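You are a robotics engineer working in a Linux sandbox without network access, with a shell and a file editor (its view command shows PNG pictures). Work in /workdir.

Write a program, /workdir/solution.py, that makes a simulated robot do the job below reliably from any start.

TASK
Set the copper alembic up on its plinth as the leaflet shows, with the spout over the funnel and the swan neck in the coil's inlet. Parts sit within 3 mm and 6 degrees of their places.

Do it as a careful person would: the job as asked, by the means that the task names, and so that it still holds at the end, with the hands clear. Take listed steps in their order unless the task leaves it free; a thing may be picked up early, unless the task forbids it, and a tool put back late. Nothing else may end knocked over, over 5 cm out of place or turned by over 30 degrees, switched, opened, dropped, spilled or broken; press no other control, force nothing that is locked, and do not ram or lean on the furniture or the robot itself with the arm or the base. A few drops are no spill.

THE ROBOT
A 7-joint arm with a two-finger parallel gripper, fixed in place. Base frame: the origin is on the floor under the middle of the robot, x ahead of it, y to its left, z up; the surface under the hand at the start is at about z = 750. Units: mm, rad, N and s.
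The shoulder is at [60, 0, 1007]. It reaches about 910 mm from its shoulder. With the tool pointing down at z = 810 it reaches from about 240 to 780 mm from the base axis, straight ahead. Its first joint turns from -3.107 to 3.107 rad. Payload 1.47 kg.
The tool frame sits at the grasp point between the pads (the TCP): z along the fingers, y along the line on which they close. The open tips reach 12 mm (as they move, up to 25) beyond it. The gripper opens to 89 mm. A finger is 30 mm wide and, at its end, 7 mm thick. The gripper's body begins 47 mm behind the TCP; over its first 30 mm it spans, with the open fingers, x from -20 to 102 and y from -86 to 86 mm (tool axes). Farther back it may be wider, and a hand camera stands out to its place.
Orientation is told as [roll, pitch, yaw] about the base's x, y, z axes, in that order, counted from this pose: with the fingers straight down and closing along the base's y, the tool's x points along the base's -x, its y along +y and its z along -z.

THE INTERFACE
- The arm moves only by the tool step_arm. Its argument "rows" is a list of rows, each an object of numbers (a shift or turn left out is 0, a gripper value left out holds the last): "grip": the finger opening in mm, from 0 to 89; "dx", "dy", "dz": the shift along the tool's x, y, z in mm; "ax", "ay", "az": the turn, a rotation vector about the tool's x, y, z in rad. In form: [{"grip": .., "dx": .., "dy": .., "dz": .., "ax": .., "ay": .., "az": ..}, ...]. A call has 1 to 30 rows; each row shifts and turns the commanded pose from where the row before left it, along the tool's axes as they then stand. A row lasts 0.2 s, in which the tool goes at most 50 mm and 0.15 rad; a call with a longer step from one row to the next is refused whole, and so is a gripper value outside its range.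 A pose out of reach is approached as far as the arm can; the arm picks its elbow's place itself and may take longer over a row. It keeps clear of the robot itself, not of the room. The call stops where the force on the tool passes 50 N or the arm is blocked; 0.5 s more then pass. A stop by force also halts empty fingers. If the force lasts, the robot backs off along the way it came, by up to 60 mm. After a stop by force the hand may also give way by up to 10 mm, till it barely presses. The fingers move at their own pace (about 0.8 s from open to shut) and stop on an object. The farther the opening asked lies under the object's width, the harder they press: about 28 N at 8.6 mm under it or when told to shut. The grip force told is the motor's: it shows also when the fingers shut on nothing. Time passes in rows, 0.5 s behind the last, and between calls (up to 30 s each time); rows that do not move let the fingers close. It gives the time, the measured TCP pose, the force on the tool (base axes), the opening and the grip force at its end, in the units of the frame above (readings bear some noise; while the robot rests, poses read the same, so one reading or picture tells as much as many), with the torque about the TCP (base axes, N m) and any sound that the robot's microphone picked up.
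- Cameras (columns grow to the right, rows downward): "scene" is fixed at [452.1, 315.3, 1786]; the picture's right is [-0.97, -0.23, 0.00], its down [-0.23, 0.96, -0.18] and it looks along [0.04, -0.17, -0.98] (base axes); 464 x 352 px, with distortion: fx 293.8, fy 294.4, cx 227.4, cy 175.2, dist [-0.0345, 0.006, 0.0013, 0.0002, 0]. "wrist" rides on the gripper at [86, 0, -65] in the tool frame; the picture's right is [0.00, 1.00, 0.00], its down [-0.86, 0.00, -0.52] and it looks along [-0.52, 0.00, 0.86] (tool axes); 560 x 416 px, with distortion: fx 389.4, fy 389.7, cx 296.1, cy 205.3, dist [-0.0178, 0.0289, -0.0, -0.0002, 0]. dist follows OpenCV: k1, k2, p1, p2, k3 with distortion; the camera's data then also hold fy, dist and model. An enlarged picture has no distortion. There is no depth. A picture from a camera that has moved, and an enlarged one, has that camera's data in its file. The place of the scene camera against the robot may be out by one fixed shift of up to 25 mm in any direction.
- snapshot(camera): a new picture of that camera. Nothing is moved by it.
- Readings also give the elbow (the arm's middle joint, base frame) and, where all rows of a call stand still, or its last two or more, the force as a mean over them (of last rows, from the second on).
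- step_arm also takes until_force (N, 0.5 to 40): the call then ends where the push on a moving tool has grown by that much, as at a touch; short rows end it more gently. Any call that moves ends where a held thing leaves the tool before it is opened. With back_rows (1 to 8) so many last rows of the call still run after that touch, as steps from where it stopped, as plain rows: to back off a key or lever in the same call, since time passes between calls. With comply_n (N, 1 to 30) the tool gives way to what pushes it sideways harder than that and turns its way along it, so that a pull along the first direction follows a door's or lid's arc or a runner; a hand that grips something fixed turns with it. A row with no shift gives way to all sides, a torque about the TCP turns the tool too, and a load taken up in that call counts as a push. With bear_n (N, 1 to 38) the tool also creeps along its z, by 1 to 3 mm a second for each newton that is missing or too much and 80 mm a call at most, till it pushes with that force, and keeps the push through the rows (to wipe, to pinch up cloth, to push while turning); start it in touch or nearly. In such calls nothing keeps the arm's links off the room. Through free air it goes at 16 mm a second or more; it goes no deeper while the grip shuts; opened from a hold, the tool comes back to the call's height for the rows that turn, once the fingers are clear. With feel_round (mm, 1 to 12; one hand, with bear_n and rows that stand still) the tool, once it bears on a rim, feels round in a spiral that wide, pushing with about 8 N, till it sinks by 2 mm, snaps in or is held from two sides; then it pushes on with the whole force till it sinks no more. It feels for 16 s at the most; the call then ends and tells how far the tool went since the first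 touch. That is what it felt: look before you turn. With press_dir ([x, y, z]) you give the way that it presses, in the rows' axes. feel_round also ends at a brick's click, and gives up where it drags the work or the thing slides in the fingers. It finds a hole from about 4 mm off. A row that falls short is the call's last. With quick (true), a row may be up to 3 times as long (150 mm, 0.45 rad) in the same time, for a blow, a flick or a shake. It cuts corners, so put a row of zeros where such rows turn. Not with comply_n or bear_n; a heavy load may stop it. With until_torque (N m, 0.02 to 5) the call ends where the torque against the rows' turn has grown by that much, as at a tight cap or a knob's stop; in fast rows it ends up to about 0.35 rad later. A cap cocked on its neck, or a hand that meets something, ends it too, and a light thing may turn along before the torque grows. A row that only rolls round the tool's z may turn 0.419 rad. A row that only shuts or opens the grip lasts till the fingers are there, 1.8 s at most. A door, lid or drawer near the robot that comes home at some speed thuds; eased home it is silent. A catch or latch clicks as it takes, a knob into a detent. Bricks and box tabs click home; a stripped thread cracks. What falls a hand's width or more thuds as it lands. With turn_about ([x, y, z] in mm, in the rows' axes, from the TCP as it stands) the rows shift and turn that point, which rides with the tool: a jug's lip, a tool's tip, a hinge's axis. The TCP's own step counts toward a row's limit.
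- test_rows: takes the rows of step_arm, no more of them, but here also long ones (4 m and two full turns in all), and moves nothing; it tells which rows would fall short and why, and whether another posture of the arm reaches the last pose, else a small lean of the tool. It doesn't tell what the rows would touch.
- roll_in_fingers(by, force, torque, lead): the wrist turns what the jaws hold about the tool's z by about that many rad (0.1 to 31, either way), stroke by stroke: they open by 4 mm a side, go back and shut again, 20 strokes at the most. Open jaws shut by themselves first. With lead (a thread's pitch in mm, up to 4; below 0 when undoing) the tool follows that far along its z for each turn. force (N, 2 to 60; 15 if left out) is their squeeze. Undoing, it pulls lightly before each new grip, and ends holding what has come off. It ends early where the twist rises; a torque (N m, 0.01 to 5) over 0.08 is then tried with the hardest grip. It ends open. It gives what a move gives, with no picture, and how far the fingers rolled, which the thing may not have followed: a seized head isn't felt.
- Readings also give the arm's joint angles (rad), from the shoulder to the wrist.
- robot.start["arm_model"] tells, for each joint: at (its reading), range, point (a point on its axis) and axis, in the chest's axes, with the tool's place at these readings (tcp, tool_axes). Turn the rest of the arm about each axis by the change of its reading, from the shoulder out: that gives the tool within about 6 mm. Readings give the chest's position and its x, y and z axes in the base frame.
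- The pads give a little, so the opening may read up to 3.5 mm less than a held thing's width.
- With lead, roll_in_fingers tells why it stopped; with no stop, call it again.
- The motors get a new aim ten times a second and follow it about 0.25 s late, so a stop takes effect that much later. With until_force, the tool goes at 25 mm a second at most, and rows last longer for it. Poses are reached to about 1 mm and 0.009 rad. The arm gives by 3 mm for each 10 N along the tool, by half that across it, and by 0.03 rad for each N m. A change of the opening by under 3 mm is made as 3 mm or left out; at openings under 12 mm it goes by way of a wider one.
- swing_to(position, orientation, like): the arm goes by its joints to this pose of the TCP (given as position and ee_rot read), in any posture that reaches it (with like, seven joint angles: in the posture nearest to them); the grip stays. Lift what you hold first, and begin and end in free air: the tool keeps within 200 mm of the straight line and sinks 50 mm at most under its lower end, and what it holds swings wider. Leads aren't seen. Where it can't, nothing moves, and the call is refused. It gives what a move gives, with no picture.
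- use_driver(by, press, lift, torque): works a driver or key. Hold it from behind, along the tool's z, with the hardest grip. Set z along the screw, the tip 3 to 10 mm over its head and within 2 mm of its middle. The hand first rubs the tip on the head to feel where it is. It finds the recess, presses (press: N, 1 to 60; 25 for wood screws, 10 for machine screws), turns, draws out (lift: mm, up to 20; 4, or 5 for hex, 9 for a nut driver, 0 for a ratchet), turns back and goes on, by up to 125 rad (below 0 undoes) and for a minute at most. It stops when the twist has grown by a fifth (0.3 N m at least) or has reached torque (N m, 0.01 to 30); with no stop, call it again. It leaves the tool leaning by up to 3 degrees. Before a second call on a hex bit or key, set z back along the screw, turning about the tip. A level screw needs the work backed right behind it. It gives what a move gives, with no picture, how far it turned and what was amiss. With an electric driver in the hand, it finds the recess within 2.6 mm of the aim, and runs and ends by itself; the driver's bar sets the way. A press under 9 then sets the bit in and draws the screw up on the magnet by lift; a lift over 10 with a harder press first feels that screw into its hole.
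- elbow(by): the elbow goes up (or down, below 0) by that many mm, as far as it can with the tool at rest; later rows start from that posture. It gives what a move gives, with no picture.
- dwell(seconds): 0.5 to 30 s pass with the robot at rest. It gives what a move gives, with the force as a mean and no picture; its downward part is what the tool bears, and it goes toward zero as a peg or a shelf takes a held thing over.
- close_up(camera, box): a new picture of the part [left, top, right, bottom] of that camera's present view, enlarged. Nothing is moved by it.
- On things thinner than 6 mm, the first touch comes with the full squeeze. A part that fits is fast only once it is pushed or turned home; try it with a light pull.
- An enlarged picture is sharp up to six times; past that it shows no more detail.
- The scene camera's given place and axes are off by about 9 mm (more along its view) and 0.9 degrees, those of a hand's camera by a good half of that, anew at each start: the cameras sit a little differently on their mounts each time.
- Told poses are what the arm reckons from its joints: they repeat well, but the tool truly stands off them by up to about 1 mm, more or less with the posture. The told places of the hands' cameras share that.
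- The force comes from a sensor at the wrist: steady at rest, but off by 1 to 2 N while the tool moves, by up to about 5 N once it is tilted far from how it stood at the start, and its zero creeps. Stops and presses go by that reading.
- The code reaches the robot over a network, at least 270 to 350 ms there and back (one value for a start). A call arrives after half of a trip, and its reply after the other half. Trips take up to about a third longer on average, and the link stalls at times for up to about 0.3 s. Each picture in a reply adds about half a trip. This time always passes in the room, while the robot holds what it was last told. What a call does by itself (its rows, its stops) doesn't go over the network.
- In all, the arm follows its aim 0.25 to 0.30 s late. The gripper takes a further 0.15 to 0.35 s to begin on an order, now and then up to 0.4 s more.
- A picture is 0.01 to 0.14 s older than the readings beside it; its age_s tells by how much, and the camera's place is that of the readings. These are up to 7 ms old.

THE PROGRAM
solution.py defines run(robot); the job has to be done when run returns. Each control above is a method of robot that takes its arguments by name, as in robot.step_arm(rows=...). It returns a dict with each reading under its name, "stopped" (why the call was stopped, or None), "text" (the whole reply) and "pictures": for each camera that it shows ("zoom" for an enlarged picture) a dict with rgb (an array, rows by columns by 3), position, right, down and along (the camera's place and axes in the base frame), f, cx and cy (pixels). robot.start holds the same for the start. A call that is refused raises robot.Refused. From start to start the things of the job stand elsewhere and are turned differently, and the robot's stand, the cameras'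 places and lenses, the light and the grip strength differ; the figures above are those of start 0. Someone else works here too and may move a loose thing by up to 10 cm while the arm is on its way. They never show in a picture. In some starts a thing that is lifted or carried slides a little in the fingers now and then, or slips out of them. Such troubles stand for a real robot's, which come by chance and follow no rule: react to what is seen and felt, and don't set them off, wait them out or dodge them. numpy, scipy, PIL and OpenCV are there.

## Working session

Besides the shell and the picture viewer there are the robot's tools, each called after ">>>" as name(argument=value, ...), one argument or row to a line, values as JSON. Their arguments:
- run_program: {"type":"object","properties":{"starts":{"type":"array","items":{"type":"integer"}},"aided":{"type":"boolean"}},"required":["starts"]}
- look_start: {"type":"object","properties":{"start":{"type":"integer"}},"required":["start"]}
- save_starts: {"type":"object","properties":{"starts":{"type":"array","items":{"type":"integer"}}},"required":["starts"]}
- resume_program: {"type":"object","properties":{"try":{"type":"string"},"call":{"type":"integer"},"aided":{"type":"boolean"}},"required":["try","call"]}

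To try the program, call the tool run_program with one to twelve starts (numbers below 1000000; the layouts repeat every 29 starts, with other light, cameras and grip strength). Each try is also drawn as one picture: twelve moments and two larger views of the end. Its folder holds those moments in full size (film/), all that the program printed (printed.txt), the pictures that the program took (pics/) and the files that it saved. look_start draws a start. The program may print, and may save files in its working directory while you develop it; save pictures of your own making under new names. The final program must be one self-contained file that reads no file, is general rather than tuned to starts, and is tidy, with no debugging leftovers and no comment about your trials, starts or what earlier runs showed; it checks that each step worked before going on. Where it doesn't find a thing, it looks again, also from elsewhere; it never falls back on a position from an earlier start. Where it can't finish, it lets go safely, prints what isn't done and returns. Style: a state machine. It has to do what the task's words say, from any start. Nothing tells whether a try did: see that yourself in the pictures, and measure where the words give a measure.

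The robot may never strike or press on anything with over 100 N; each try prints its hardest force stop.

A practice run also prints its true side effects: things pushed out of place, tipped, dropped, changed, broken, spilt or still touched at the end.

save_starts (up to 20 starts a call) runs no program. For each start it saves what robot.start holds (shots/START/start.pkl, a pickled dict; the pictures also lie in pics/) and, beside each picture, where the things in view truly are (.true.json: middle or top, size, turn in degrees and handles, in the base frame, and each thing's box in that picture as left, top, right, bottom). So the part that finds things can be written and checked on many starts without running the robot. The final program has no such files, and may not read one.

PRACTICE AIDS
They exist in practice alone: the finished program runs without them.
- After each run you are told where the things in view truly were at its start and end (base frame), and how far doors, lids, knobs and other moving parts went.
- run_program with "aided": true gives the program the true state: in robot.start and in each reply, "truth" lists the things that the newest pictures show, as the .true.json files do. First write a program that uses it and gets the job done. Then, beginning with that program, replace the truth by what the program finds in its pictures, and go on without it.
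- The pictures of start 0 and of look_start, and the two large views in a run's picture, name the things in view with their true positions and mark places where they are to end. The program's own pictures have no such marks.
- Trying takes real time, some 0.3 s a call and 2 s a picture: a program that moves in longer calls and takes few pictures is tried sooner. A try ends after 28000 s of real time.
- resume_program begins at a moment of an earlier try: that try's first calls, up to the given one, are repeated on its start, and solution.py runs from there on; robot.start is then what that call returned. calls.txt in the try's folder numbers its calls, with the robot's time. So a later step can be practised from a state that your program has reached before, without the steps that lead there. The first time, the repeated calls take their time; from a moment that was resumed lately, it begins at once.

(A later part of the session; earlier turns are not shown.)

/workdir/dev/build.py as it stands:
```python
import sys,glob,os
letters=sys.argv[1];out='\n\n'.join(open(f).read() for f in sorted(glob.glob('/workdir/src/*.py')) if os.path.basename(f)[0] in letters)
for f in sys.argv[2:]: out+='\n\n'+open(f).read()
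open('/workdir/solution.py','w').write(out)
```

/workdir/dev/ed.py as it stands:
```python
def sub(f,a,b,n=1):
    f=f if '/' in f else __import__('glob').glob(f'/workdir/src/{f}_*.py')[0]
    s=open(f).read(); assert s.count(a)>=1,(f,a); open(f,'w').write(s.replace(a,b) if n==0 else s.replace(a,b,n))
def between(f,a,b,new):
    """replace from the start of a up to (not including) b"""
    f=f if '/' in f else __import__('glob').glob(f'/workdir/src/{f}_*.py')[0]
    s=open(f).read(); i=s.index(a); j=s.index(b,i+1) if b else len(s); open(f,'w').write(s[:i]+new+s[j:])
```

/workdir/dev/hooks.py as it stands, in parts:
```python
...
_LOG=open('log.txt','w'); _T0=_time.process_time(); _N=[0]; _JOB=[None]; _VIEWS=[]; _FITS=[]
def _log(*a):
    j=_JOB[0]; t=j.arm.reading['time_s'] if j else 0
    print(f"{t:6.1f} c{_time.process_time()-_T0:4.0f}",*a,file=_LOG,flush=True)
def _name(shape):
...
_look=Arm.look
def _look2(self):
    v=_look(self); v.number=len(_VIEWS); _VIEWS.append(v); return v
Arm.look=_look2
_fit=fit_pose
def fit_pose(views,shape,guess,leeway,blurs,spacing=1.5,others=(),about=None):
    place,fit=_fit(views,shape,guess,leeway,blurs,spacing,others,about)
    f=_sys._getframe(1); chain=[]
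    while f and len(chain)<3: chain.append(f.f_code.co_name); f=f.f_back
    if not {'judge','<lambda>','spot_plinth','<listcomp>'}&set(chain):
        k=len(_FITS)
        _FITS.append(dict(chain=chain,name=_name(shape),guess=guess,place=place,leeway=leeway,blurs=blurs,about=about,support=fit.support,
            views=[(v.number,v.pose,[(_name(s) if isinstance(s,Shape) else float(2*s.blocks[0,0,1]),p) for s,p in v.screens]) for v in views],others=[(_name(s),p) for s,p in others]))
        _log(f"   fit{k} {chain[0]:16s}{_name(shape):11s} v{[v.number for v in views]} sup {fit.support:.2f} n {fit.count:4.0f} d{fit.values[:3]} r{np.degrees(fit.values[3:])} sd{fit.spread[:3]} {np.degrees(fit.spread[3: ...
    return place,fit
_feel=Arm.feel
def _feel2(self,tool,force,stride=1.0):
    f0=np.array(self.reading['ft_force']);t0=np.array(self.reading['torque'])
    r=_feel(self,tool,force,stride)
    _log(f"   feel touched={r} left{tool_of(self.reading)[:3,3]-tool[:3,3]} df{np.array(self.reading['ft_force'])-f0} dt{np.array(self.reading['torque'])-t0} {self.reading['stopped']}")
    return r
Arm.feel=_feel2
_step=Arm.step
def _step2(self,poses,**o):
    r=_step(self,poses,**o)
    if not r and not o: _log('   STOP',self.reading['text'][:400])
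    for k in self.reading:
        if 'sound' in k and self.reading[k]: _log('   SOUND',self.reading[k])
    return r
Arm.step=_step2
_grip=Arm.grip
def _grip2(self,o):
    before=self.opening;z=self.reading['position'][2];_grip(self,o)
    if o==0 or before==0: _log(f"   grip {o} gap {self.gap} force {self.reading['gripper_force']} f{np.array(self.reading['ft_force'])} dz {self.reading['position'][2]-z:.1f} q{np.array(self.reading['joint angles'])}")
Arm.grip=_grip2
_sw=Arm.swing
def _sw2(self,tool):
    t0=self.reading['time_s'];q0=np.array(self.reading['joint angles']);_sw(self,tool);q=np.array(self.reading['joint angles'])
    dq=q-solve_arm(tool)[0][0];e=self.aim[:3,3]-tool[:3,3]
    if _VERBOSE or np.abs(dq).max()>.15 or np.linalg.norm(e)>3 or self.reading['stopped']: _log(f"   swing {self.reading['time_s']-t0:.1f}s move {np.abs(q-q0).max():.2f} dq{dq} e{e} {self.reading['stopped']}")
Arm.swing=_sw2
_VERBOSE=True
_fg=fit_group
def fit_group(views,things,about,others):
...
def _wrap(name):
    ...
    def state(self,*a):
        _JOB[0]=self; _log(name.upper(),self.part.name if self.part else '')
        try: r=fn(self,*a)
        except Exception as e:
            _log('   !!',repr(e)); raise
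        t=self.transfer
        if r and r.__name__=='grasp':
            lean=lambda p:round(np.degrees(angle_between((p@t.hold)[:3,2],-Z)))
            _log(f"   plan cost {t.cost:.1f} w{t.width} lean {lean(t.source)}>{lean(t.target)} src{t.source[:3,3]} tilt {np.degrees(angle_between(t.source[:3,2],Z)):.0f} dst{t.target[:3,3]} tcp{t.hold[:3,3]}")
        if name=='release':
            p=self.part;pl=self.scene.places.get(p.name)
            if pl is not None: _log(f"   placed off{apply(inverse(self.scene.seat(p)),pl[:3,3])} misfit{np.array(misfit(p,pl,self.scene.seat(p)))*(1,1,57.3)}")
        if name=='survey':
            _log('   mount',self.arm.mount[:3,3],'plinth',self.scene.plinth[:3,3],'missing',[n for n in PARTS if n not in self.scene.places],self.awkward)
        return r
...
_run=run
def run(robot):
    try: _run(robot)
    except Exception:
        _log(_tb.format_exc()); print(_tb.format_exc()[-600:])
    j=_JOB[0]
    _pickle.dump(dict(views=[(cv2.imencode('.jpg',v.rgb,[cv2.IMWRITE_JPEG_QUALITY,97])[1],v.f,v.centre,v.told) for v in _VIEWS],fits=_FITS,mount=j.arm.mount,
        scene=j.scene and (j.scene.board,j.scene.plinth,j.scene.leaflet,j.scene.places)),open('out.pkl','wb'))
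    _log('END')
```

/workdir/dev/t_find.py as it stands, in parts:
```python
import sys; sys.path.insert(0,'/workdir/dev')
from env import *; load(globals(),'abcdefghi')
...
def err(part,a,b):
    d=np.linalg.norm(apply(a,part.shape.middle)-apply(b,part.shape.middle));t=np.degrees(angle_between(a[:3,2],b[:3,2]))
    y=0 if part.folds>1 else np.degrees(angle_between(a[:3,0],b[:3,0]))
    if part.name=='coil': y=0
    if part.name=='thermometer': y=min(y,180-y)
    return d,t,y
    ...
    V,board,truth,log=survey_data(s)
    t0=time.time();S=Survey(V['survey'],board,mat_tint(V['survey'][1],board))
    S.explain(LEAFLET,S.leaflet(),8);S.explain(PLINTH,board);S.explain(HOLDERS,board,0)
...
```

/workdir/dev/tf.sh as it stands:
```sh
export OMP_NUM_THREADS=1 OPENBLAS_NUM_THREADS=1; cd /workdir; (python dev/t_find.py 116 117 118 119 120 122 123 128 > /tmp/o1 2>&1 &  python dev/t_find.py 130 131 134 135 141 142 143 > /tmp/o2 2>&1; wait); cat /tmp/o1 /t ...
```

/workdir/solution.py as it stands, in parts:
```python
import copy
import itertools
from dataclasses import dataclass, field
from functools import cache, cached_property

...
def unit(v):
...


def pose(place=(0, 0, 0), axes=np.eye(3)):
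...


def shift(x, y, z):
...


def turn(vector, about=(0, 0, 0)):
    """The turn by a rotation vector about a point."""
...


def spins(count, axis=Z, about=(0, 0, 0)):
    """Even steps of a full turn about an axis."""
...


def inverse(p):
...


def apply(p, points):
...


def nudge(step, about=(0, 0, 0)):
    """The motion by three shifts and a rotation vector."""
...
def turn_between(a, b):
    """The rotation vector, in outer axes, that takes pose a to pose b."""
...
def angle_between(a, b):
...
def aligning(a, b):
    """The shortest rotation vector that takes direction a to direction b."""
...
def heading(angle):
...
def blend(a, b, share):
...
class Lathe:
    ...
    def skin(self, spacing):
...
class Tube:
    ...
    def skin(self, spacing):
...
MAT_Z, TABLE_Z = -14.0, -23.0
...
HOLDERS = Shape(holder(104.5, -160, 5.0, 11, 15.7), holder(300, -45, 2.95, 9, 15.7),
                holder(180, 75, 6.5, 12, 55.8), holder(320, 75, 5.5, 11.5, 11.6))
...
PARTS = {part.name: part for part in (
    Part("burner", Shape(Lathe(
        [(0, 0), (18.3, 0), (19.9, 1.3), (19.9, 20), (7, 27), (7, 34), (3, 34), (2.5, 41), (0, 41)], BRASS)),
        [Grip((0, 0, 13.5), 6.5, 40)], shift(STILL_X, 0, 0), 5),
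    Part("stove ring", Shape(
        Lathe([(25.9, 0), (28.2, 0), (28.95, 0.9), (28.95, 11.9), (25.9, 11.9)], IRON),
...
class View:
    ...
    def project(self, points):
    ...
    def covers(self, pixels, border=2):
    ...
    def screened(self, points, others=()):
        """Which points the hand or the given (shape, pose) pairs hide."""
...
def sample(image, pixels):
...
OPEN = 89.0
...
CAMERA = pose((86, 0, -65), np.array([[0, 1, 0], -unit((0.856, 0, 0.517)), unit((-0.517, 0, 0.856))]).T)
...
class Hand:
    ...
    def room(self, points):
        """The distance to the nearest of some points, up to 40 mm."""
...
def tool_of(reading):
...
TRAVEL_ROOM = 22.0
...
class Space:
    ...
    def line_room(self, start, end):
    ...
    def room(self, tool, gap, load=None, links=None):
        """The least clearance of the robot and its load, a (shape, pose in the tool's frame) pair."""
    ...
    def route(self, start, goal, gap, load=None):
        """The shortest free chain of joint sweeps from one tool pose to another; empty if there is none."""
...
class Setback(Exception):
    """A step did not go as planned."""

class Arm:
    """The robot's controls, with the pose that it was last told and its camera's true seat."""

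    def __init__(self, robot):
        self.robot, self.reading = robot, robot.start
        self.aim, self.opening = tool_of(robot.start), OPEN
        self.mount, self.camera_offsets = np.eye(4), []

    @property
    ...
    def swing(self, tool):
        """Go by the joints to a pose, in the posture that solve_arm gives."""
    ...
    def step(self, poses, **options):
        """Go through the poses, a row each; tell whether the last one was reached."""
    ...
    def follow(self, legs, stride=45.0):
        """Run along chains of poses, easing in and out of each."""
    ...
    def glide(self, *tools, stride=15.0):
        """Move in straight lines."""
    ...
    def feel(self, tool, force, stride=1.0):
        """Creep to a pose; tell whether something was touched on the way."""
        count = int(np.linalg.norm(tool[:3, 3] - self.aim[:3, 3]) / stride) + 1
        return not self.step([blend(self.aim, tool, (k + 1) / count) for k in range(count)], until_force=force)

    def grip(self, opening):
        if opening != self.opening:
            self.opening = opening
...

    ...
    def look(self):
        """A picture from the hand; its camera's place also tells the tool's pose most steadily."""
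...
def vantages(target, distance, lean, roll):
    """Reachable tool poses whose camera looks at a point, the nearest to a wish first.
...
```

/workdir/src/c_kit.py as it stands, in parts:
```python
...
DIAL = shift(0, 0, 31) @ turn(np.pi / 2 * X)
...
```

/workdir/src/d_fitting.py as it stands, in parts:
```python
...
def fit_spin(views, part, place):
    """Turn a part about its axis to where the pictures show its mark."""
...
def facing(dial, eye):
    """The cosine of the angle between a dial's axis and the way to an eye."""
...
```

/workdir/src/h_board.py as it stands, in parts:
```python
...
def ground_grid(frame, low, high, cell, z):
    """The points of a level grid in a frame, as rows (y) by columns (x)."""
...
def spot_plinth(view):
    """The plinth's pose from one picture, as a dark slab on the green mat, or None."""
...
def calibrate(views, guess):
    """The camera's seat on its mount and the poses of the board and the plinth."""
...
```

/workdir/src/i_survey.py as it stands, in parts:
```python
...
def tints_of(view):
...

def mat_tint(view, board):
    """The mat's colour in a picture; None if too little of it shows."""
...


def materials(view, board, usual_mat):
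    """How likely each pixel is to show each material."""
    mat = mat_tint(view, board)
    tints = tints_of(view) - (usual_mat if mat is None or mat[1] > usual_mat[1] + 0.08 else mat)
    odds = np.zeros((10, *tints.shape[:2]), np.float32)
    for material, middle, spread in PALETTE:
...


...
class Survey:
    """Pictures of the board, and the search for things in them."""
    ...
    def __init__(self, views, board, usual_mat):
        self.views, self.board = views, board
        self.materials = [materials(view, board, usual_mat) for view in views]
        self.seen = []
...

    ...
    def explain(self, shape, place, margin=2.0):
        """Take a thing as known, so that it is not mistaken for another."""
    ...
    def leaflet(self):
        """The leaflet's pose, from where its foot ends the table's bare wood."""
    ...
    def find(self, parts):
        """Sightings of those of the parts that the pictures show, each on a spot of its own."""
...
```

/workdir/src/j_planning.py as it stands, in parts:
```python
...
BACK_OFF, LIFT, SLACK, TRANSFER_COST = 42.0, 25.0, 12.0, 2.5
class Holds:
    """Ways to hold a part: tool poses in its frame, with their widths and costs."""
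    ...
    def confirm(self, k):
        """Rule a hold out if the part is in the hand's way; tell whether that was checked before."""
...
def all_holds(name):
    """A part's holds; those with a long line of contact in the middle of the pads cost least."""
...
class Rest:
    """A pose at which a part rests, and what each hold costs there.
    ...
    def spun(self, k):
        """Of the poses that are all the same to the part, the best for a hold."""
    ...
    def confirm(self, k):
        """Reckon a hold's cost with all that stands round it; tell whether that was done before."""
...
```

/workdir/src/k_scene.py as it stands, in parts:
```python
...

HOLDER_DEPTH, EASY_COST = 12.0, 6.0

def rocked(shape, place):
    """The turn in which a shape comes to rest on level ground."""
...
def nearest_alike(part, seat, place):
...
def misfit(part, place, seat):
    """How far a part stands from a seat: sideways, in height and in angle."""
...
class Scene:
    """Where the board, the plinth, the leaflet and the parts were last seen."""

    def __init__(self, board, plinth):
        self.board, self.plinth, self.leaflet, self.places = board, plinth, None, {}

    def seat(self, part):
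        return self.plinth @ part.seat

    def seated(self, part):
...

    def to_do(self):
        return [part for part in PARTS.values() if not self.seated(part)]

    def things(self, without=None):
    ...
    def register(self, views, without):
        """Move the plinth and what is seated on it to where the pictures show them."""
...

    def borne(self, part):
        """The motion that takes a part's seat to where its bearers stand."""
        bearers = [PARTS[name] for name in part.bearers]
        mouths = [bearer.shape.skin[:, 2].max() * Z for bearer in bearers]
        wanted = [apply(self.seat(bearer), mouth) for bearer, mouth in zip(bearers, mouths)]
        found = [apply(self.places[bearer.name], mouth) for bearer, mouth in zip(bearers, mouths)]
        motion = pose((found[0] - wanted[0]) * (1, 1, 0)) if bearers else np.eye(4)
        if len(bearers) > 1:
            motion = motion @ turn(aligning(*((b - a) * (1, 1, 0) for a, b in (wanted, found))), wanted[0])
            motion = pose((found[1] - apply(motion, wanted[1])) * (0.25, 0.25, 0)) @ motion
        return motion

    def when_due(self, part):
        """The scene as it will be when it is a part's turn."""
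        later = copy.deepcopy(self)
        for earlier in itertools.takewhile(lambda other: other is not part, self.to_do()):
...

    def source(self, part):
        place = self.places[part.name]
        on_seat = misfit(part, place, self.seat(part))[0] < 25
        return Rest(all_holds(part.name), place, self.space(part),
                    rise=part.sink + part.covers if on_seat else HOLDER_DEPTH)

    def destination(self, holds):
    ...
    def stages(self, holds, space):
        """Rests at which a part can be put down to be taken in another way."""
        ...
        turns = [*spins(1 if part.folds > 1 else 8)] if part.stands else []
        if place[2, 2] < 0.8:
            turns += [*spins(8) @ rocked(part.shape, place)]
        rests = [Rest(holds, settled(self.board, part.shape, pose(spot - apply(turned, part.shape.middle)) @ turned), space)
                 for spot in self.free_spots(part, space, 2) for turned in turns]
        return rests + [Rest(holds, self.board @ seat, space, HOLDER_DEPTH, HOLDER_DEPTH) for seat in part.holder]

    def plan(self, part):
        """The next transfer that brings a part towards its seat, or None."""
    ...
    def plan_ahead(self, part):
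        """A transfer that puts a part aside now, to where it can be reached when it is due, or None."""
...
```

```bash
cd /workdir && python - <<'E'
import sys; sys.path.insert(0,'/workdir/dev')
from ed import *
between('i','def mat_tint(','    odds = np.zeros((10','''def mat_tint(views, board):
    """The mat's colour in the pictures."""
    grid = ground_grid(board, (-360, -205), (360, 110), 6, MAT_Z)
    mat = np.vstack([sample(tints_of(view), view.project(grid))[view.covers(view.project(grid))] for view in views])
    return np.median(mat[mat[:, 1] < np.percentile(mat[:, 1], 10) + 0.05], axis=0)


def materials(view, mat):
    """How likely each pixel is to show each material."""
    tints = tints_of(view) - mat
''')
sub('i',"board, usual_mat):","board, mat):")
sub('i',"materials(view, board, usual_mat) for","materials(view, mat) for")
sub('dev/t_find.py',"mat_tint(V['survey'][1],board)","mat_tint(V['survey'],board)")
sub('g','''    def grip(self, opening):''','''    def trim(self, tool):
        """Take up the play that leaves the tool beside a pose."""
        for _ in range(3):
            self.aim = tool_of(self.reading)
            if np.hypot(*(self.aim - tool)[:2, 3]) > 0.35:
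                self.step([tool])

    def creep(self, tool, force):
        """Feel along a line in stages, each of which makes up for the drift of the last."""
        start, count = self.aim, int(np.linalg.norm((tool - self.aim)[:3, 3]) / 12) + 1
        for k in range(count):
            if self.feel(blend(start, tool, (k + 1) / count), force):
                return True
            self.aim = tool_of(self.reading)
        return False

    def grip(self, opening):''')
sub('g','"""Creep to a pose; tell','"""Move slowly to a pose; tell')

between('k','    def __init__(self, board, plinth):','    def seat(self','''    def __init__(self, board, plinth):
        self.board, self.plinth, self.leaflet, self.places = board, plinth, None, {}

''')
sub('k','''    def to_do(self):''','''    def near_seat(self, part, place):
        return np.less(misfit(part, place, self.seat(part))[:2], (12, part.sink + 12)).all()

    def to_do(self):''')
between('k','    def borne(self','    def when_due','''    def borne(self, part):
        """The motion that takes a part's seat to where its bearers stand, less what their play can make up."""
        wanted, found = [], []
        for bearer in map(PARTS.get, part.bearers):
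            mouth = bearer.shape.skin[:, 2].max() * Z
            wanted.append(apply(self.seat(bearer), mouth))
            away = (apply(self.places[bearer.name], mouth) - wanted[-1]) * (1, 1, 0)
            found.append(wanted[-1] + unit(away) * max(0, np.linalg.norm(away) - PLAY))
        motion = pose(found[0] - wanted[0]) if found else np.eye(4)
        if len(found) > 1:
            motion = motion @ turn(aligning(*((b - a) * (1, 1, 0) for a, b in (wanted, found))), wanted[0])
            motion = pose((found[1] - apply(motion, wanted[1])) * (0.25, 0.25, 0)) @ motion
        return motion

''')
sub('k',"HOLDER_DEPTH, EASY_COST = 12.0, 6.0","HOLDER_DEPTH, PLAY, EASY_COST = 12.0, 0.3, 6.0")
sub('k','''        on_seat = misfit(part, place, self.seat(part))[0] < 25
        return Rest(all_holds(part.name), place, self.space(part),
                    rise=part.sink + part.covers if on_seat else HOLDER_DEPTH)
''','''        rise = part.sink + part.covers if self.near_seat(part, place) else HOLDER_DEPTH
        return Rest(all_holds(part.name), place, self.space(part), rise=rise)
''')
sub('k','''        if place[2, 2] < 0.8:
            turns += [*spins(8) @ rocked(part.shape, place)]
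''','''        if place[2, 2] < 0.8:
            lying = place if place[2, 2] > -0.8 else turn(np.pi / 2 * X)
            turns += [*spins(8) @ rocked(part.shape, lying)]
''')
open('/workdir/src/k_scene.py','a').write('''
    def landing(self, part, transfer, hold, elsewhere):
        """A transfer for a part that is in the hand: to its former target or else to a spare rest; or None."""
        holds, space = Holds(part, [(hold, transfer.width, 0.0)], least_room=1.0), self.space(part)
        former = Rest(holds, transfer.target, space, transfer.goal.sink, transfer.goal.rise)
        goal = not elsewhere and cheapest([former]) or cheapest(self.stages(holds, space))
        return goal and replace(transfer, hold=hold, target=goal.spun(0), goal=goal)
''')
open('/workdir/src/j_planning.py','a').write('''

def cheapest(rests):
    """The rest at which a part is best put down with its only hold, or None."""
    while rests:
        rest = min(rests, key=lambda option: option.best[0])
        if rest.best[0] == np.inf:
            return None
        if rest.confirm(0):
            return rest
''')
sub('a',"from dataclasses import dataclass, field","from dataclasses import dataclass, replace")
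sub('a',"import itertools\n","import itertools\nfrom collections import Counter\n")
E
cat > src/l_job.py <<'E'
# -------------------------------------------------------------------- the job

BACK = shift(0, 0, -BACK_OFF)
MAX_ATTEMPTS = 16
SURE, PRESENT, ABSENT = 0.52, 0.4, 0.27
BOARD_SPOTS = (-300, -160), (-100, -160), (100, -160), (300, -160), (300, 80), (100, 80), (-100, 80), (-300, 80)
RIM_SPOTS = (-380, 220), (-130, 250), (420, 60), (420, -220), (150, -270), (-150, -270), (-400, -60)
PROBES = [0 * X, *(1.4 * heading(angle) for angle in np.arange(6) * np.pi / 3),
          *(2.7 * heading(angle) for angle in np.arange(10) * np.pi / 5)]


def raised(p, height):
    return shift(0, 0, height) @ p


class Job:
    """The state machine: each state is a method that returns the next state."""

    def __init__(self, robot):
        self.robot, self.arm, self.scene, self.mat = robot, Arm(robot), None, None
        self.part = self.transfer = self.grasped = None
        self.awkward, self.early, self.lost, self.doubtful = {}, False, {}, set()
        self.attempts, self.clearness = Counter(), 0.0

    def run(self):
        state = self.find_plinth
        while state:
            try:
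                state = state()
            except (Setback, self.robot.Refused) as trouble:
                print(f"{state.__name__}: {trouble}")
                state = self.after_setback(state)

    def after_setback(self, state):
        if state == self.give_up:
            return self.report
        if self.attempt("setbacks", 3 * MAX_ATTEMPTS):
            return self.recover if self.mat is not None else self.find_plinth
        return self.give_up

    def attempt(self, what, limit):
        """Count an attempt; tell whether it is within its limit."""
        self.attempts[what] += 1
        return self.attempts[what] <= limit

    # Moving

    def travel(self, tool, load=None):
        arm = self.arm
        gap = self.transfer.width if load else arm.opening
        legs = self.scene.space(self.part if load else None).route(arm.aim, tool, gap, load)
        if not legs:
            raise NoWay("no free way")
        if load:
            return arm.follow(legs)
        for leg in legs:
            try:
                arm.swing(leg[-1])
            except self.robot.Refused:
                arm.follow([leg])

    def withdraw(self):
        """Draw the empty hand back from whatever it is at, and up over the loose parts."""
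        arm, space = self.arm, self.scene.space()
        for tool in (arm.aim @ BACK, raised(arm.aim @ BACK, max(0, TABLE_HEIGHT + 110 - arm.aim[2, 3]))):
            if space.room(tool, arm.opening) > min(8, space.room(arm.aim, arm.opening)):
                arm.feel(tool, 10, 5)

    # Looking

    def visit(self, target, tools):
        """A list with a picture of a point from the first free one of some tool poses; empty if there is none."""
        space = self.scene.space()

        def free(tool):
            eye = (tool @ CAMERA)[:3, 3]
            return space.room(tool, OPEN) > TRAVEL_ROOM and space.line_room(eye, target + 100 * unit(eye - target)) > 20

        for tool in itertools.islice(filter(free, tools), 3):
            with suppress(NoWay):
                self.travel(tool)
                self.arm.grip(OPEN)
                return [self.arm.look()]
        return []

    def views_of(self, targets, distance, angles=((0.54, 0.0),)):
        return [view for target in targets for lean, roll in angles
                for view in self.visit(target, vantages(target, distance, lean, roll))]

    def board_views(self, spots):
        return self.views_of([apply(self.scene.board, (*spot, MAT_Z)) for spot in spots], 430)

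    def sightings(self, views, parts):
        """Look for some parts among all that is known of the others."""
        scene, survey = self.scene, Survey(views, self.scene.board, self.mat)
        others = [(PARTS[name].shape, place) for name, place in scene.places.items()
                  if all(part.name != name for part in parts)]
        for (shape, place), margin in zip(scene.things()[:3] + others, itertools.chain((8, 2, 0), itertools.repeat(2))):
            survey.explain(shape, place, margin)
        return survey.find(parts)

    def note(self, sightings):
        for seen in sightings:
            self.scene.places[seen.part.name] = seen.place
            self.lost.pop(seen.part.name, None)
            if seen.doubtful:
                self.doubtful.add(seen.part.name)

    def lose(self, part):
        self.lost[part.name] = self.scene.places.pop(part.name)[:3, 3]
        print(f"The {part.name} is not where it was.")

    def refit(self, views, part, guess, leeway, blurs):
        return fit_pose(views, part.shape, guess, leeway, blurs, others=self.scene.things(part)[1:])

    def locate(self, views, part, guess):
        """A part's exact pose from close pictures, and how well they support it."""
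        place, fit = self.refit(views, part, guess, (3, 3, 2, 0.08, 0.08, 0.1), (3, 1.8, 1, 0.6))
        if part.mark:
            place, fit = self.refit(views, part, fit_spin(views, part, place), (1, 1, 1, 0.03, 0.03, 0.01), (1.5, 0.6))
            place = fit_spin(views, part, place)
        return place, fit.support

    def faced(self, views, part, place):
        """The thermometer's pose with its face on the side that has the ticks."""
        centre = apply(place, DIAL[:3, 3])

        def squareness(camera):
            return abs(facing(place @ DIAL, camera[:3, 3]))

        if max(squareness(view.pose) for view in views) < 0.6:
            tools = np.concatenate([vantages(centre, 190, lean, roll) for lean in (0.2, 1.0) for roll in (-2.4, -1.2, 0, 1.2, 2.4)])
            views = views + self.visit(centre, sorted(tools, key=lambda tool: -min(0.7, squareness(tool @ CAMERA))))
        view = max(views, key=lambda view: squareness(view.pose))
        fits = [self.refit(views, part, turned, (1, 1, 1, 0.04, 0.04, 0.06), (1.5, 0.8, 0.5))[0] for turned in place @ spins(2)]
        ticks = max(tick_contrast(view, fitted @ DIAL) for fitted in fits) > 0.003
        return max(fits, key=lambda fitted: facing(fitted @ DIAL, view.pose[:3, 3]) * (1 if ticks else -1))

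    def check_others(self, views, part):
        """Make sure that the loose parts in the pictures are still where they were."""
        scene = self.scene
        for other in scene.to_do():
            if other is not part and other.name in scene.places:
                middle = apply(scene.places[other.name], other.shape.middle)
                showing = [view for view in views if view.covers(view.project(middle), 15)
                           and not view.screened(middle[None], scene.things(other)[3:])[0]]
                if showing:
                    fit = self.refit(showing, other, scene.places[other.name], (2, 2, 1, 0.05, 0.05, 0.05), (2, 1))[1]
                    if fit.count > 60 and fit.support < ABSENT and self.attempt(("missed", other.name), 2):
                        self.lose(other)

    def look_at_load(self, leeway):
        """Take a picture and find in it how the part sits in the fingers."""
        arm, shape = self.arm, self.part.shape
        if not self.holding():
            raise Setback(f"the {self.part.name} has left the fingers")
        view = arm.look()
        riding = copy.copy(view)
        riding.pose = CAMERA @ arm.mount
        others = [(other, inverse(arm.aim) @ place) for other, place in self.scene.things(self.part)[1:]]

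        def fitted(guess, leeway, blurs, spacing=1.5):
            return fit_pose([riding], shape, guess, leeway, blurs, spacing, others, about=np.zeros(3))

        self.grasped, fit = fitted(self.grasped, leeway, (2.5, 1.2, 0.6, 0.35))
        if fit.support < max(self.clearness - 0.08, SURE):
            slid = [fitted(nudge((x, 0, z, 0, tilt, 0)) @ self.grasped, (5, 0.7, 5, 0.03, 0.15, 0.03), (2.5, 1.2), 3.0)
                    for x, z, tilt in itertools.product((-7, 0, 7), (-7, 0, 7, 14), (-0.25, 0, 0.25))]
            slid = max(slid, key=lambda found: found[1].support)[0]
            slid, better = fitted(slid, (1.5, 0.7, 1.5, 0.02, 0.04, 0.02), (1.2, 0.6, 0.35))
            if better.support > fit.support + 0.05:
                self.grasped, fit = slid, better
        self.clearness = fit.support
        if fit.support < ABSENT:
            raise Setback(f"the {self.part.name} cannot be made out in the fingers")
        view.screens.append((shape, inverse(riding.pose) @ self.grasped))
        return view

    def holding(self):
        return self.grasped is not None and self.arm.gap > max(3, self.transfer.width - 12)

    def has_slid(self):
        slide = self.grasped @ self.transfer.hold
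        return np.linalg.norm(slide[:3, 3]) > 4 or np.linalg.norm(turn_between(np.eye(4), slide)) > 0.07

    def apparent_target(self, views):
        """The transfer's target, moved to where the pictures show what is to bear the part."""
        scene, part, target = self.scene, self.part, self.transfer.target
        if not self.transfer.goal.sink:
            return target
        if not scene.near_seat(part, target):
            return fit_group(views, [(HOLDERS, scene.board)], target[:3, 3], scene.things(part)[3:])[0] @ target
        scene.register(views, part)
        for bearer in map(PARTS.get, part.bearers):
            scene.places[bearer.name], _ = self.refit(views, bearer, scene.places[bearer.name],
                                                      (0.4, 0.4, 0.15, 0.003, 0.003, 0.003), (0.8, 0.4))
        return scene.borne(part) @ nearest_alike(part, scene.seat(part), target)

    # States

    def find_plinth(self):
        arm = self.arm
        if not self.attempt("plinth", 3):
            return self.give_up
        arm.glide(raised(arm.aim, 1220 - arm.aim[2, 3]), stride=45)
        for spot in ((560, 80), (520, -220), (420, 380), (380, 0)):
            arm.swing(vantages(np.array([*spot, TABLE_HEIGHT]), 600, 0.54, 0)[0])
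            plinth = spot_plinth(arm.look())
            if plinth is not None:
                plinth = pose(plinth[:3, 3]) @ turn(np.arctan2(plinth[1, 0], plinth[0, 0]) * Z)
                self.scene = Scene(plinth, plinth)
                return self.survey
        raise Setback("the plinth is not to be seen")

    def survey(self):
        scene, arm = self.scene, self.arm
        close = self.views_of([scene.plinth[:3, 3]], 270,
                              ((0.3, -2.2), (0.6, -1.2), (1.2, 0), (0, 0), (0.6, 1.2), (0.3, 2.2)))
        wide = self.board_views(BOARD_SPOTS)
        mount, board, plinth, fit = calibrate(close + wide, scene.plinth)
        if fit.support < PRESENT:
            raise Setback("the board does not look as it should")
        arm.mount, scene.board, scene.plinth = mount, board, plinth
        for view in wide:
            view.pose = view.told @ mount
        self.mat = mat_tint(wide, board)
        scene.leaflet = Survey(wide, board, self.mat).leaflet()
        self.lost = dict.fromkeys(PARTS)
        self.note(self.sightings(wide, scene.to_do()))
        for part in scene.to_do():
            if part.name in scene.places:
                transfer = scene.when_due(part).plan(part)
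                if transfer is None or transfer.cost > EASY_COST:
                    self.awkward[part.name] = transfer.cost if transfer else np.inf
        return self.choose

    def search(self):
        """Look for the lost parts: round their last places, then over the board, then beyond its rim."""
        scene = self.scene
        for name, last in list(self.lost.items()):
            if last is not None:
                spots = [(last[0] + x, last[1] + y, TABLE_HEIGHT) for x, y in ((-60, -60), (60, -60), (60, 60), (-60, 60))]
                self.note(self.sightings(self.views_of(np.array(spots), 340), [PARTS[name]]))
        views = []
        for spots in (BOARD_SPOTS, RIM_SPOTS):
            if self.lost:
                views += self.board_views(spots)
                self.note(self.sightings(views, scene.to_do()))
        self.lost.clear()
        return self.choose

    def choose(self):
        to_do = self.scene.to_do()
        if not to_do:
            return self.review
        self.part, self.early = to_do[0], False
        if not self.attempt(self.part.name, MAX_ATTEMPTS):
            return self.give_up
        if self.part.name not in self.scene.places:
            if not self.attempt(("searched", self.part.name), 5):
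                return self.give_up
            self.lost.setdefault(self.part.name)
        if self.lost:
            return self.search
        for part in to_do[1:]:
            transfer = part.name in self.awkward and part.name in self.scene.places and self.scene.plan_ahead(part)
            if transfer and transfer.cost < self.awkward[part.name] - 1:
                self.part, self.early = part, True
                break
        return self.inspect

    def inspect(self):
        scene, part = self.scene, self.part
        guess = scene.places[part.name]
        views = self.views_of([apply(guess, part.shape.middle)], 200, ((0.2, -1.0), (0.2, 1.0)))
        if not views:
            raise Setback(f"there is no view of the {part.name}")
        place, support = self.locate(views, part, guess)
        if support < SURE or part.name in self.doubtful:
            self.doubtful.discard(part.name)
            for seen in self.sightings(views, [part]):
                place, support = max((place, support), self.locate(views, part, seen.place), key=lambda found: found[1])
        if support < PRESENT:
            self.lose(part)
            return self.choose
        scene.places[part.name] = place
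        self.check_others(views, part)
        if self.lost or np.linalg.norm(apply(place, part.shape.middle) - apply(guess, part.shape.middle)) > 30:
            return self.choose
        if part.name == "thermometer":
            scene.places[part.name] = self.faced(views, part, place)
        if scene.seated(part):
            return self.choose
        self.transfer = scene.plan_ahead(part) if self.early else scene.plan(part)
        if self.transfer is None:
            self.doubtful.add(part.name)
            self.awkward.pop(part.name, None)
            raise Setback(f"the {part.name} cannot be reached")
        return self.grasp

    def grasp(self):
        arm, part, transfer = self.arm, self.part, self.transfer
        arm.grip(transfer.width + SLACK)
        self.travel(transfer.source @ transfer.hold @ BACK)
        views = [arm.look()]
        place, fit = self.refit(views, part, transfer.source, (1, 1, 0.5, 0.01, 0.01, 0.015), (2, 1, 0.5))
        self.check_others(views, part)
        if fit.support < PRESENT - 0.05 or self.lost:
            raise Setback(f"things have changed round the {part.name}")
        tool = place @ transfer.hold
        if arm.feel(tool @ shift(0, 0, -30), 7, 5) or arm.feel(tool, 7, 4):
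            raise Setback(f"the hand met something at the {part.name}")
        arm.grip(0)
        if not -4.5 < arm.gap - transfer.width < 2:
            raise Setback(f"the {part.name} is not in the fingers")
        self.grasped, self.clearness = inverse(tool_of(arm.reading)) @ place, 0.65
        self.awkward.pop(part.name, None)
        arm.glide(raised(tool, transfer.lift), stride=10)
        self.look_at_load((1.0, 0.7, 1.0, 0.02, 0.03, 0.02))
        return self.carry

    def carry(self):
        if self.has_slid():
            self.reroute(elsewhere=False)
        hover = raised(self.transfer.target, self.transfer.goal.rise + LIFT)
        self.travel(hover @ inverse(self.grasped), (self.part.shape, self.grasped))
        return self.insert

    def reroute(self, elsewhere):
        transfer = self.scene.landing(self.part, self.transfer, inverse(self.grasped), elsewhere)
        if transfer is None:
            raise Setback(f"there is nowhere to put the {self.part.name}")
        self.transfer = transfer

    def insert(self):
        """Lower the part; where it meets a rim, lift it and try a little aside."""
        arm, part, goal = self.arm, self.part, self.transfer.goal
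        views = [self.look_at_load((0.7, 0.4, 0.7, 0.01, 0.02, 0.01))]
        if self.has_slid():
            return self.carry
        target = self.apparent_target(views)
        arm.glide(*(raised(target, height) @ inverse(self.grasped) for height in (goal.rise + 12, goal.sink + 8)), stride=10)
        for aside in PROBES if goal.sink else PROBES[:1]:
            views = [views[0], self.look_at_load((0.4, 0.3, 0.4, 0.005, 0.01, 0.005))]
            if self.has_slid():
                arm.glide(raised(arm.aim, goal.rise + LIFT - goal.sink - 8))
                return self.carry
            target = self.apparent_target(views)
            tool = pose(aside) @ target @ inverse(self.grasped)
            arm.glide(raised(tool, goal.sink + 3))
            arm.trim(raised(tool, goal.sink + 3))
            if arm.creep(raised(tool, -3), 3) and 2 < (arm.aim - tool)[2, 3] < goal.sink - 3:
                arm.creep(raised(tool, -2), 6)
            self.look_at_load((0.4, 0.3, 0.4, 0.005, 0.01, 0.005))
            place = arm.aim @ self.grasped
            short, tilt = (place - target)[2, 3], angle_between(place[:3, 2], target[:3, 2])
            if short < 2.2 and tilt < 0.07 or not goal.sink and short < 8:
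                self.scene.places[part.name] = pose(target[:3, 3], place[:3, :3]) if goal.sink else place
                return self.release
            arm.glide(raised(arm.aim, goal.sink + 8 - short), stride=5)
        arm.glide(raised(arm.aim, goal.rise + LIFT - goal.sink - 8))
        raise Setback(f"the {part.name} does not go home")

    def release(self):
        self.arm.grip(self.transfer.width + SLACK)
        self.grasped = None
        self.arm.glide(self.arm.aim @ BACK, stride=8)
        return self.check

    def check(self):
        """See where the part has come to rest; if that is not plain, it is inspected anew."""
        scene, part = self.scene, self.part
        views, guess = [self.arm.look()], scene.places[part.name]
        if scene.near_seat(part, guess):
            before = scene.plinth
            scene.register(views, part)
            guess = scene.plinth @ inverse(before) @ guess
        scene.places[part.name], fit = self.refit(views, part, guess, (0.7, 0.7, 0.3, 0.005, 0.005, 0.02), (1.5, 0.8, 0.4))
        self.early = False
        return self.inspect if fit.support < PRESENT - 0.05 and scene.seated(part) else self.choose

    def recover(self):
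        """Put down what is still held, or else free the hand; then take the part up afresh."""
        arm, scene = self.arm, self.scene
        if self.holding():
            self.clearness = 1.0
            self.look_at_load((1.5, 0.7, 1.5, 0.02, 0.04, 0.02))
            self.reroute(elsewhere=not self.attempt(("held", self.part.name), 1))
            return self.carry
        if self.grasped is not None:
            scene.places[self.part.name], self.grasped = arm.aim @ self.grasped, None
            self.lose(self.part)
        elif arm.opening == 0 and arm.gap > 3:
            arm.grip(min(OPEN, round(arm.gap) + SLACK))
        self.withdraw()
        return self.choose

    def review(self):
        """Look the finished still over from the front."""
        scene = self.scene
        views = self.views_of([apply(scene.plinth, (x, 0, z)) for x, z in ((-70, 170), (60, 110))], 290, ((1.5, 0),))
        for part in PARTS.values() if views else ():
            place, fit = self.refit(views, part, scene.places[part.name], (1, 1, 0.5, 0.01, 0.01, 0.02), (2, 1, 0.6))
            if fit.count > 100 and fit.support < ABSENT and self.attempt(("missed", part.name), 2):
                self.lose(part)
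            elif part.name == "thermometer":
                scene.places[part.name] = self.faced(views, part, place)
        return self.choose if scene.to_do() else self.report

    def give_up(self):
        """Let go of what is held, on something that bears it, and draw back."""
        arm = self.arm
        if self.holding():
            with suppress(Setback, self.robot.Refused):
                self.reroute(elsewhere=True)
                self.carry()
            arm.feel(raised(arm.aim, TABLE_HEIGHT - arm.aim[2, 3]), 3, 3)
        self.grasped = None
        if arm.opening == 0:
            arm.grip(min(OPEN, round(arm.gap) + SLACK))
            self.withdraw()
        return self.report

    def report(self):
        to_do = self.scene.to_do() if self.scene else PARTS.values()
        print("Not done: " + ", ".join(part.name for part in to_do) if to_do else "The alembic is set up.")


def run(robot):
    Job(robot).run()
E
python - <<'E'
import sys; sys.path.insert(0,'/workdir/dev')
from ed import *
sub('a',"from collections import Counter\n","from collections import Counter\nfrom contextlib import suppress\n")
sub('g','''class Arm:''','''class NoWay(Setback):
    """The arm has no free way to a pose."""


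class Arm:''')
H='dev/hooks.py'
sub(H,"_VERBOSE=True","_VERBOSE=False")
sub(H,"""    v=_look(self); v.number=len(_VIEWS); _VIEWS.append(v); return v""","""    v=_look(self); v.number=len(_VIEWS); _VIEWS.append(v); return v
_NAMES={'spirit burner':'burner','copper boiler':'boiler','copper column':'column','petal sieve':'sieve','onion helmet':'helmet','cooler pedestal':'pedestal','receiver phial':'phial','phial funnel':'funnel','cooling bucket':'bucket','cooling coil':'coil','swan neck pipe':'swan neck','dial thermometer':'thermometer'}
_TRUE={}
def _truth(r):
    t=r.get('truth') or []
    if isinstance(t,dict): t=[x for v in t.values() for x in v]
    j=_JOB[0]
    for x in t:
        n=_NAMES.get(x['name'],x['name']);c=np.array(x.get('centre') or x.get('top'),float)
        mine=j and j.part and j.part.name==n and j.grasped is not None
        if n in _TRUE and not mine and not _TRUE[n][3] and (np.linalg.norm(c-_TRUE[n][0])>2.5 or abs((x.get('tilt') or 0)-_TRUE[n][2])>4):
            _log(f"   MOVED {n} {_TRUE[n][0]} y{_TRUE[n][1]} t{_TRUE[n][2]} -> {c} y{x.get('yaw')} t{x.get('tilt')} (last seen {_TRUE[n][4]:.0f}) tcp{np.array(r['position'])}")
        _TRUE[n]=(c,x.get('yaw'),x.get('tilt') or 0,mine,r['time_s'])
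class _Spy:
    def __init__(s,robot): s.r=robot; s.n=0; _truth(robot.start)
    def __getattr__(s,k):
        f=getattr(s.r,k)
        if k in('start','Refused'): return f
        def call(**a):
            r=f(**a); s.n+=1; _N[0]=s.n
            if k=='snapshot': _truth(r)
            for w in ('thud','click','crack','sound'):
                if w in r['text']: _log('   SOUND',r['text'][max(0,r['text'].index(w)-60):][:160].replace('\\n',' | ')); break
            return r
        return call
def _terr(n,pl):
    if n not in _TRUE or pl is None: return ''
    c,y,t=_TRUE[n][:3]
    return f"truth{c} y{y} t{t} err{apply(pl,PARTS[n].shape.middle)-c} myyaw{np.degrees(np.arctan2(pl[1,0],pl[0,0])):.0f} mytilt{np.degrees(angle_between(pl[:3,2],Z)):.0f}"
_print=print
def print(*a,**k):
    if 'file' not in k: _log('   PRINT',*a)
    _print(*a,**k)
_tc=tick_contrast
def tick_contrast(v,d):
    r=_tc(v,d);_log(f"   ticks v{v.number} {1000*r:.1f} cos {facing(d,v.pose[:3,3]):.2f}");return r
_find=Survey.find
def _find2(self,parts):
    r=_find(self,parts);_log('   found',[v.number for v in self.views],[(s.part.name,round(float(s.score),2),'?'*s.doubtful) for s in r] if len(parts)>1 else [(s.part.name,round(float(s.score),2),s.middle,_terr(s.part.name,s.place)) for s in r]);return r
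Survey.find=_find2""")
sub(H,"""    print(f"{t:6.1f} c{_time.process_time()-_T0:4.0f}",*a,file=_LOG,flush=True)""","""    _LOG.write(f"{t:6.1f} #{_N[0]} "+' '.join(map(str,a))+'\\n');_LOG.flush()""")
sub(H,"if not {'judge','<lambda>','spot_plinth','<listcomp>'}&set(chain):","if not {'judge','<lambda>','spot_plinth'}&set(chain) and spacing!=3.0:")
sub(H,"{chain[0]:16s}","{[c for c in chain if c not in('refit','fitted','<listcomp>')][0]:16s}")
sub(H,"while f and len(chain)<3","while f and len(chain)<4")
sub(H,""" sd{fit.spread[:3]} {np.degrees(fit.spread[3:])}")""","""")""")
sub(H,"""    _log(f"   feel touched={r} left{tool_of(self.reading)[:3,3]-tool[:3,3]} df{np.array(self.reading['ft_force'])-f0} dt{np.array(self.reading['torque'])-t0} {self.reading['stopped']}")""",
"""    _log(f"   feel touched={r} left{tool_of(self.reading)[:3,3]-tool[:3,3]} df{np.array(self.reading['ft_force'])-f0} {'' if not r or 'as much as was asked' in self.reading['stopped'] else self.reading['stopped']}")""")
sub(H,"""    for k in self.reading:
        if 'sound' in k and self.reading[k]: _log('   SOUND',self.reading[k])
""","")
sub(H,"""        if name=='release':
            p=self.part;pl=self.scene.places.get(p.name)
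            if pl is not None: _log(f"   placed off{apply(inverse(self.scene.seat(p)),pl[:3,3])} misfit{np.array(misfit(p,pl,self.scene.seat(p)))*(1,1,57.3)}")""",
"""        if name=='inspect': _log('   seen',_terr(self.part.name,self.scene.places.get(self.part.name)))
        if name=='check':
            p=self.part;pl=self.scene.places.get(p.name)
            if pl is not None: _log(f"   placed off{apply(inverse(self.scene.seat(p)),pl[:3,3])} misfit{np.array(misfit(p,pl,self.scene.seat(p)))*(1,1,57.3)}",_terr(p.name,pl))""")
sub(H,"_log(name.upper(),self.part.name if self.part else '')","name=='choose' or _log(name.upper(),self.part.name if self.part else '')")
sub(H,"    try: _run(robot)\n","    try: _run(_Spy(robot))\n")
sub(H,"    _log('END')","""    _log('END cpu',round(_time.process_time()-_T0))
    if _TRUE and j.scene:
        pc,py=_TRUE['walnut plinth'][:2];P=pose((pc[0],pc[1],773))@turn(np.radians(py)*Z);out=[]
        for n,p in PARTS.items():
            c,y,t=_TRUE[n][:3];m=p.shape.middle*(0,0,1) if p.folds>1 or n in('coil','thermometer') else p.shape.middle
            d=np.linalg.norm(c-apply(P@p.seat,m));a=0 if p.folds==24 else (y-py+180/p.folds)%(360/p.folds)-180/p.folds
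            out.append(f"{n[:4]} {d:.1f}"+(f"/{a:.0f}" if p.folds<24 else '')+(f" t{t}" if t>1 else ''))
        _log('FINAL',' '.join(out))""")
E
python dev/build.py abcdefghijkl dev/hooks.py && python -c "import ast;ast.parse(open('solution.py').read())" && python -m pyflakes solution.py 2>/dev/null | head
```

```text
(no output)
```

>>> run_program(
  starts=[1,5,2],
  aided=true,
)

```text
start 1: the program ran to its end; ended at 7 s after 3 calls; force stops 0; side effects: none; picture: runs/015_start1/film.png
truly, at the start (base frame, mm): spirit burner middle [651.0, 127.0, 779.0], turned 150.0 degrees; stove ring middle [400.0, 283.0, 785.0], turned -166.0 degrees; copper boiler middle [518.0, 346.0, 792.0], turned 168.0 degrees; copper column middle [636.0, 278.0, 783.0], turned -128.0 degrees; petal sieve middle [420.0, -58.0, 786.0], turned 6.0 degrees; onion helmet middle [488.0, 211.0, 789.0], turned 105.0 degrees; cooler pedestal middle [461.0, -136.0, 802.0], turned -87.0 degrees; receiver phial middle [525.0, -247.0, 785.0], turned -67.0 degrees; phial funnel middle [379.0, -336.0, 776.0], turned 61.0 degrees; cooling bucket middle [473.0, -388.0, 786.0], turned 3.0 degrees; cooling coil middle [322.0, -181.0, 792.0], turned 20.0 degrees; swan neck pipe middle [629.0, -248.0, 801.0], turned -90.0 degrees; dial thermometer middle [677.0, -320.0, 772.0], turned 77.0 degrees; alembic kit board middle [506.0, 0.0, 783.0], turned -90.0 degrees; walnut plinth middle [554.0, 0.0, 769.0], turned -90.0 degrees
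truly, at the end (base frame, mm): spirit burner middle [651.0, 127.0, 779.0], turned 150.0 degrees; stove ring middle [400.0, 283.0, 785.0], turned -166.0 degrees; copper boiler middle [518.0, 346.0, 792.0], turned 168.0 degrees; copper column middle [636.0, 278.0, 783.0], turned -128.0 degrees; petal sieve middle [420.0, -58.0, 786.0], turned 6.0 degrees; onion helmet middle [488.0, 211.0, 789.0], turned 105.0 degrees; cooler pedestal middle [461.0, -136.0, 802.0], turned -87.0 degrees; receiver phial middle [525.0, -247.0, 785.0], turned -67.0 degrees; phial funnel middle [379.0, -336.0, 776.0], turned 61.0 degrees; cooling bucket middle [473.0, -388.0, 786.0], turned 3.0 degrees; cooling coil middle [322.0, -181.0, 792.0], turned 20.0 degrees; swan neck pipe middle [629.0, -248.0, 801.0], turned -90.0 degrees; dial thermometer middle [677.0, -320.0, 772.0], turned 77.0 degrees
                   ~~~~~~~~^^
  File "solution.py", line 2051, in _look2
    v=_look(self); v.number=len(_VIEWS); _VIEWS.append(v); return v
  File "solution.py", line 991, in look
    picture = self.robot.snapshot(camera="wrist")["pictures"]["wrist"]
              ~~~~~~~~~~~~~~~~~~~^^^^^^^^^^^^^^^^
  File "solution.py", line 2071, in call
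    if k=='snapshot': _truth(r)
                      ~~~~~~^^^
  File "solution.py", line 2063, in _truth
    _TRUE[n]=(c,x.get('yaw'),x.get('tilt') or 0,mine,r['time_s'])
                                                     ~^^^^^^^^^^
KeyError: 'time_s'

start 5: the program ran to its end; ended at 7 s after 3 calls; force stops 0; side effects: none; picture: runs/015_start5/film.png
truly, at the start (base frame, mm): spirit burner middle [461.0, 221.0, 779.0], turned 51.0 degrees; stove ring middle [429.0, 351.0, 785.0], turned 51.0 degrees; copper boiler middle [588.0, 351.0, 792.0], turned -161.0 degrees; copper column middle [717.0, 109.0, 774.0], turned 158.0 degrees; petal sieve middle [345.0, 352.0, 786.0], turned -5.0 degrees; onion helmet middle [549.0, 203.0, 789.0], turned -32.0 degrees; cooler pedestal middle [391.0, -185.0, 802.0], turned -157.0 degrees; receiver phial middle [316.0, -211.0, 776.0], turned 97.0 degrees; phial funnel middle [407.0, 41.0, 776.0], turned 176.0 degrees; cooling bucket middle [436.0, -388.0, 783.0], turned 140.0 degrees; cooling coil middle [572.0, -298.0, 796.0], turned -23.0 degrees; swan neck pipe middle [629.0, -248.0, 801.0], turned -90.0 degrees; dial thermometer middle [377.0, -62.0, 765.0], turned 14.0 degrees; alembic kit board middle [506.0, 0.0, 783.0], turned -90.0 degrees; walnut plinth middle [553.0, 0.0, 769.0], turned -90.0 degrees; alembic leaflet middle [806.0, -186.0, 883.0], turned -87.0 degrees
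truly, at the end (base frame, mm): spirit burner middle [461.0, 221.0, 779.0], turned 51.0 degrees; stove ring middle [429.0, 351.0, 785.0], turned 51.0 degrees; copper boiler middle [588.0, 351.0, 792.0], turned -161.0 degrees; copper column middle [717.0, 109.0, 774.0], turned 158.0 degrees; petal sieve middle [345.0, 352.0, 786.0], turned -5.0 degrees; onion helmet middle [549.0, 203.0, 789.0], turned -32.0 degrees; cooler pedestal middle [391.0, -185.0, 802.0], turned -157.0 degrees; receiver phial middle [316.0, -211.0, 776.0], turned 97.0 degrees; phial funnel middle [407.0, 41.0, 776.0], turned 176.0 degrees; cooling bucket middle [436.0, -388.0, 783.0], turned 140.0 degrees; cooling coil middle [572.0, -298.0, 796.0], turned -23.0 degrees; swan neck pipe middle [629.0, -248.0, 801.0], turned -90.0 degrees; dial thermometer middle [377.0, -62.0, 765.0], turned 14.0 degrees
                   ~~~~~~~~^^
  File "solution.py", line 2051, in _look2
    v=_look(self); v.number=len(_VIEWS); _VIEWS.append(v); return v
  File "solution.py", line 991, in look
    picture = self.robot.snapshot(camera="wrist")["pictures"]["wrist"]
              ~~~~~~~~~~~~~~~~~~~^^^^^^^^^^^^^^^^
  File "solution.py", line 2071, in call
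    if k=='snapshot': _truth(r)
                      ~~~~~~^^^
  File "solution.py", line 2063, in _truth
    _TRUE[n]=(c,x.get('yaw'),x.get('tilt') or 0,mine,r['time_s'])
                                                     ~^^^^^^^^^^
KeyError: 'time_s'

start 2: the program ran to its end; ended at 7 s after 3 calls; force stops 0; side effects: none; picture: runs/015_start2/film.png
truly, at the start (base frame, mm): spirit burner middle [525.0, 248.0, 776.0], turned 17.0 degrees; stove ring middle [562.0, 333.0, 785.0], turned -76.0 degrees; copper boiler middle [671.0, 445.0, 788.0], turned -129.0 degrees; copper column middle [698.0, 245.0, 783.0], turned -90.0 degrees; petal sieve middle [520.0, 40.0, 782.0], turned 1.0 degrees; onion helmet middle [847.0, 189.0, 789.0], turned -87.0 degrees; cooler pedestal middle [640.0, -252.0, 802.0], turned 112.0 degrees; receiver phial middle [519.0, -16.0, 776.0], turned -1.0 degrees; phial funnel middle [748.0, -317.0, 776.0], turned -123.0 degrees; cooling bucket middle [541.0, -287.0, 790.0], turned 162.0 degrees; cooling coil middle [616.0, 150.0, 796.0], turned -26.0 degrees; swan neck pipe middle [829.0, -198.0, 801.0], turned -90.0 degrees; dial thermometer middle [710.0, -209.0, 765.0], turned 40.0 degrees
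truly, at the end (base frame, mm): spirit burner middle [525.0, 248.0, 776.0], turned 17.0 degrees; stove ring middle [562.0, 333.0, 785.0], turned -76.0 degrees; copper boiler middle [671.0, 445.0, 788.0], turned -129.0 degrees; copper column middle [698.0, 245.0, 783.0], turned -90.0 degrees; petal sieve middle [520.0, 40.0, 782.0], turned 1.0 degrees; onion helmet middle [847.0, 189.0, 789.0], turned -87.0 degrees; cooler pedestal middle [640.0, -252.0, 802.0], turned 112.0 degrees; receiver phial middle [519.0, -16.0, 776.0], turned -1.0 degrees; phial funnel middle [748.0, -317.0, 776.0], turned -123.0 degrees; cooling bucket middle [541.0, -287.0, 790.0], turned 162.0 degrees; cooling coil middle [616.0, 150.0, 796.0], turned -26.0 degrees; swan neck pipe middle [829.0, -198.0, 801.0], turned -90.0 degrees; dial thermometer middle [710.0, -209.0, 765.0], turned 40.0 degrees
                   ~~~~~~~~^^
  File "solution.py", line 2051, in _look2
    v=_look(self); v.number=len(_VIEWS); _VIEWS.append(v); return v
  File "solution.py", line 991, in look
    picture = self.robot.snapshot(camera="wrist")["pictures"]["wrist"]
              ~~~~~~~~~~~~~~~~~~~^^^^^^^^^^^^^^^^
  File "solution.py", line 2071, in call
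    if k=='snapshot': _truth(r)
                      ~~~~~~^^^
  File "solution.py", line 2063, in _truth
    _TRUE[n]=(c,x.get('yaw'),x.get('tilt') or 0,mine,r['time_s'])
                                                     ~^^^^^^^^^^
KeyError: 'time_s'
```

```bash
cd /workdir && python - <<'E'
import sys; sys.path.insert(0,'/workdir/dev')
from ed import *
H='dev/hooks.py'
sub(H,"mine,r['time_s'])","mine,j.arm.reading['time_s'] if j else 0)")
sub(H,"tcp{np.array(r['position'])}","tcp{np.array(j.arm.reading['position'])}")
sub(H,"_log(_tb.format_exc()); print(_tb.format_exc()[-600:])","_log(_tb.format_exc()); _print(_tb.format_exc()[-150:])")
E
python dev/build.py abcdefghijkl dev/hooks.py; wc -l solution.py
```

```text
2171 solution.py
```

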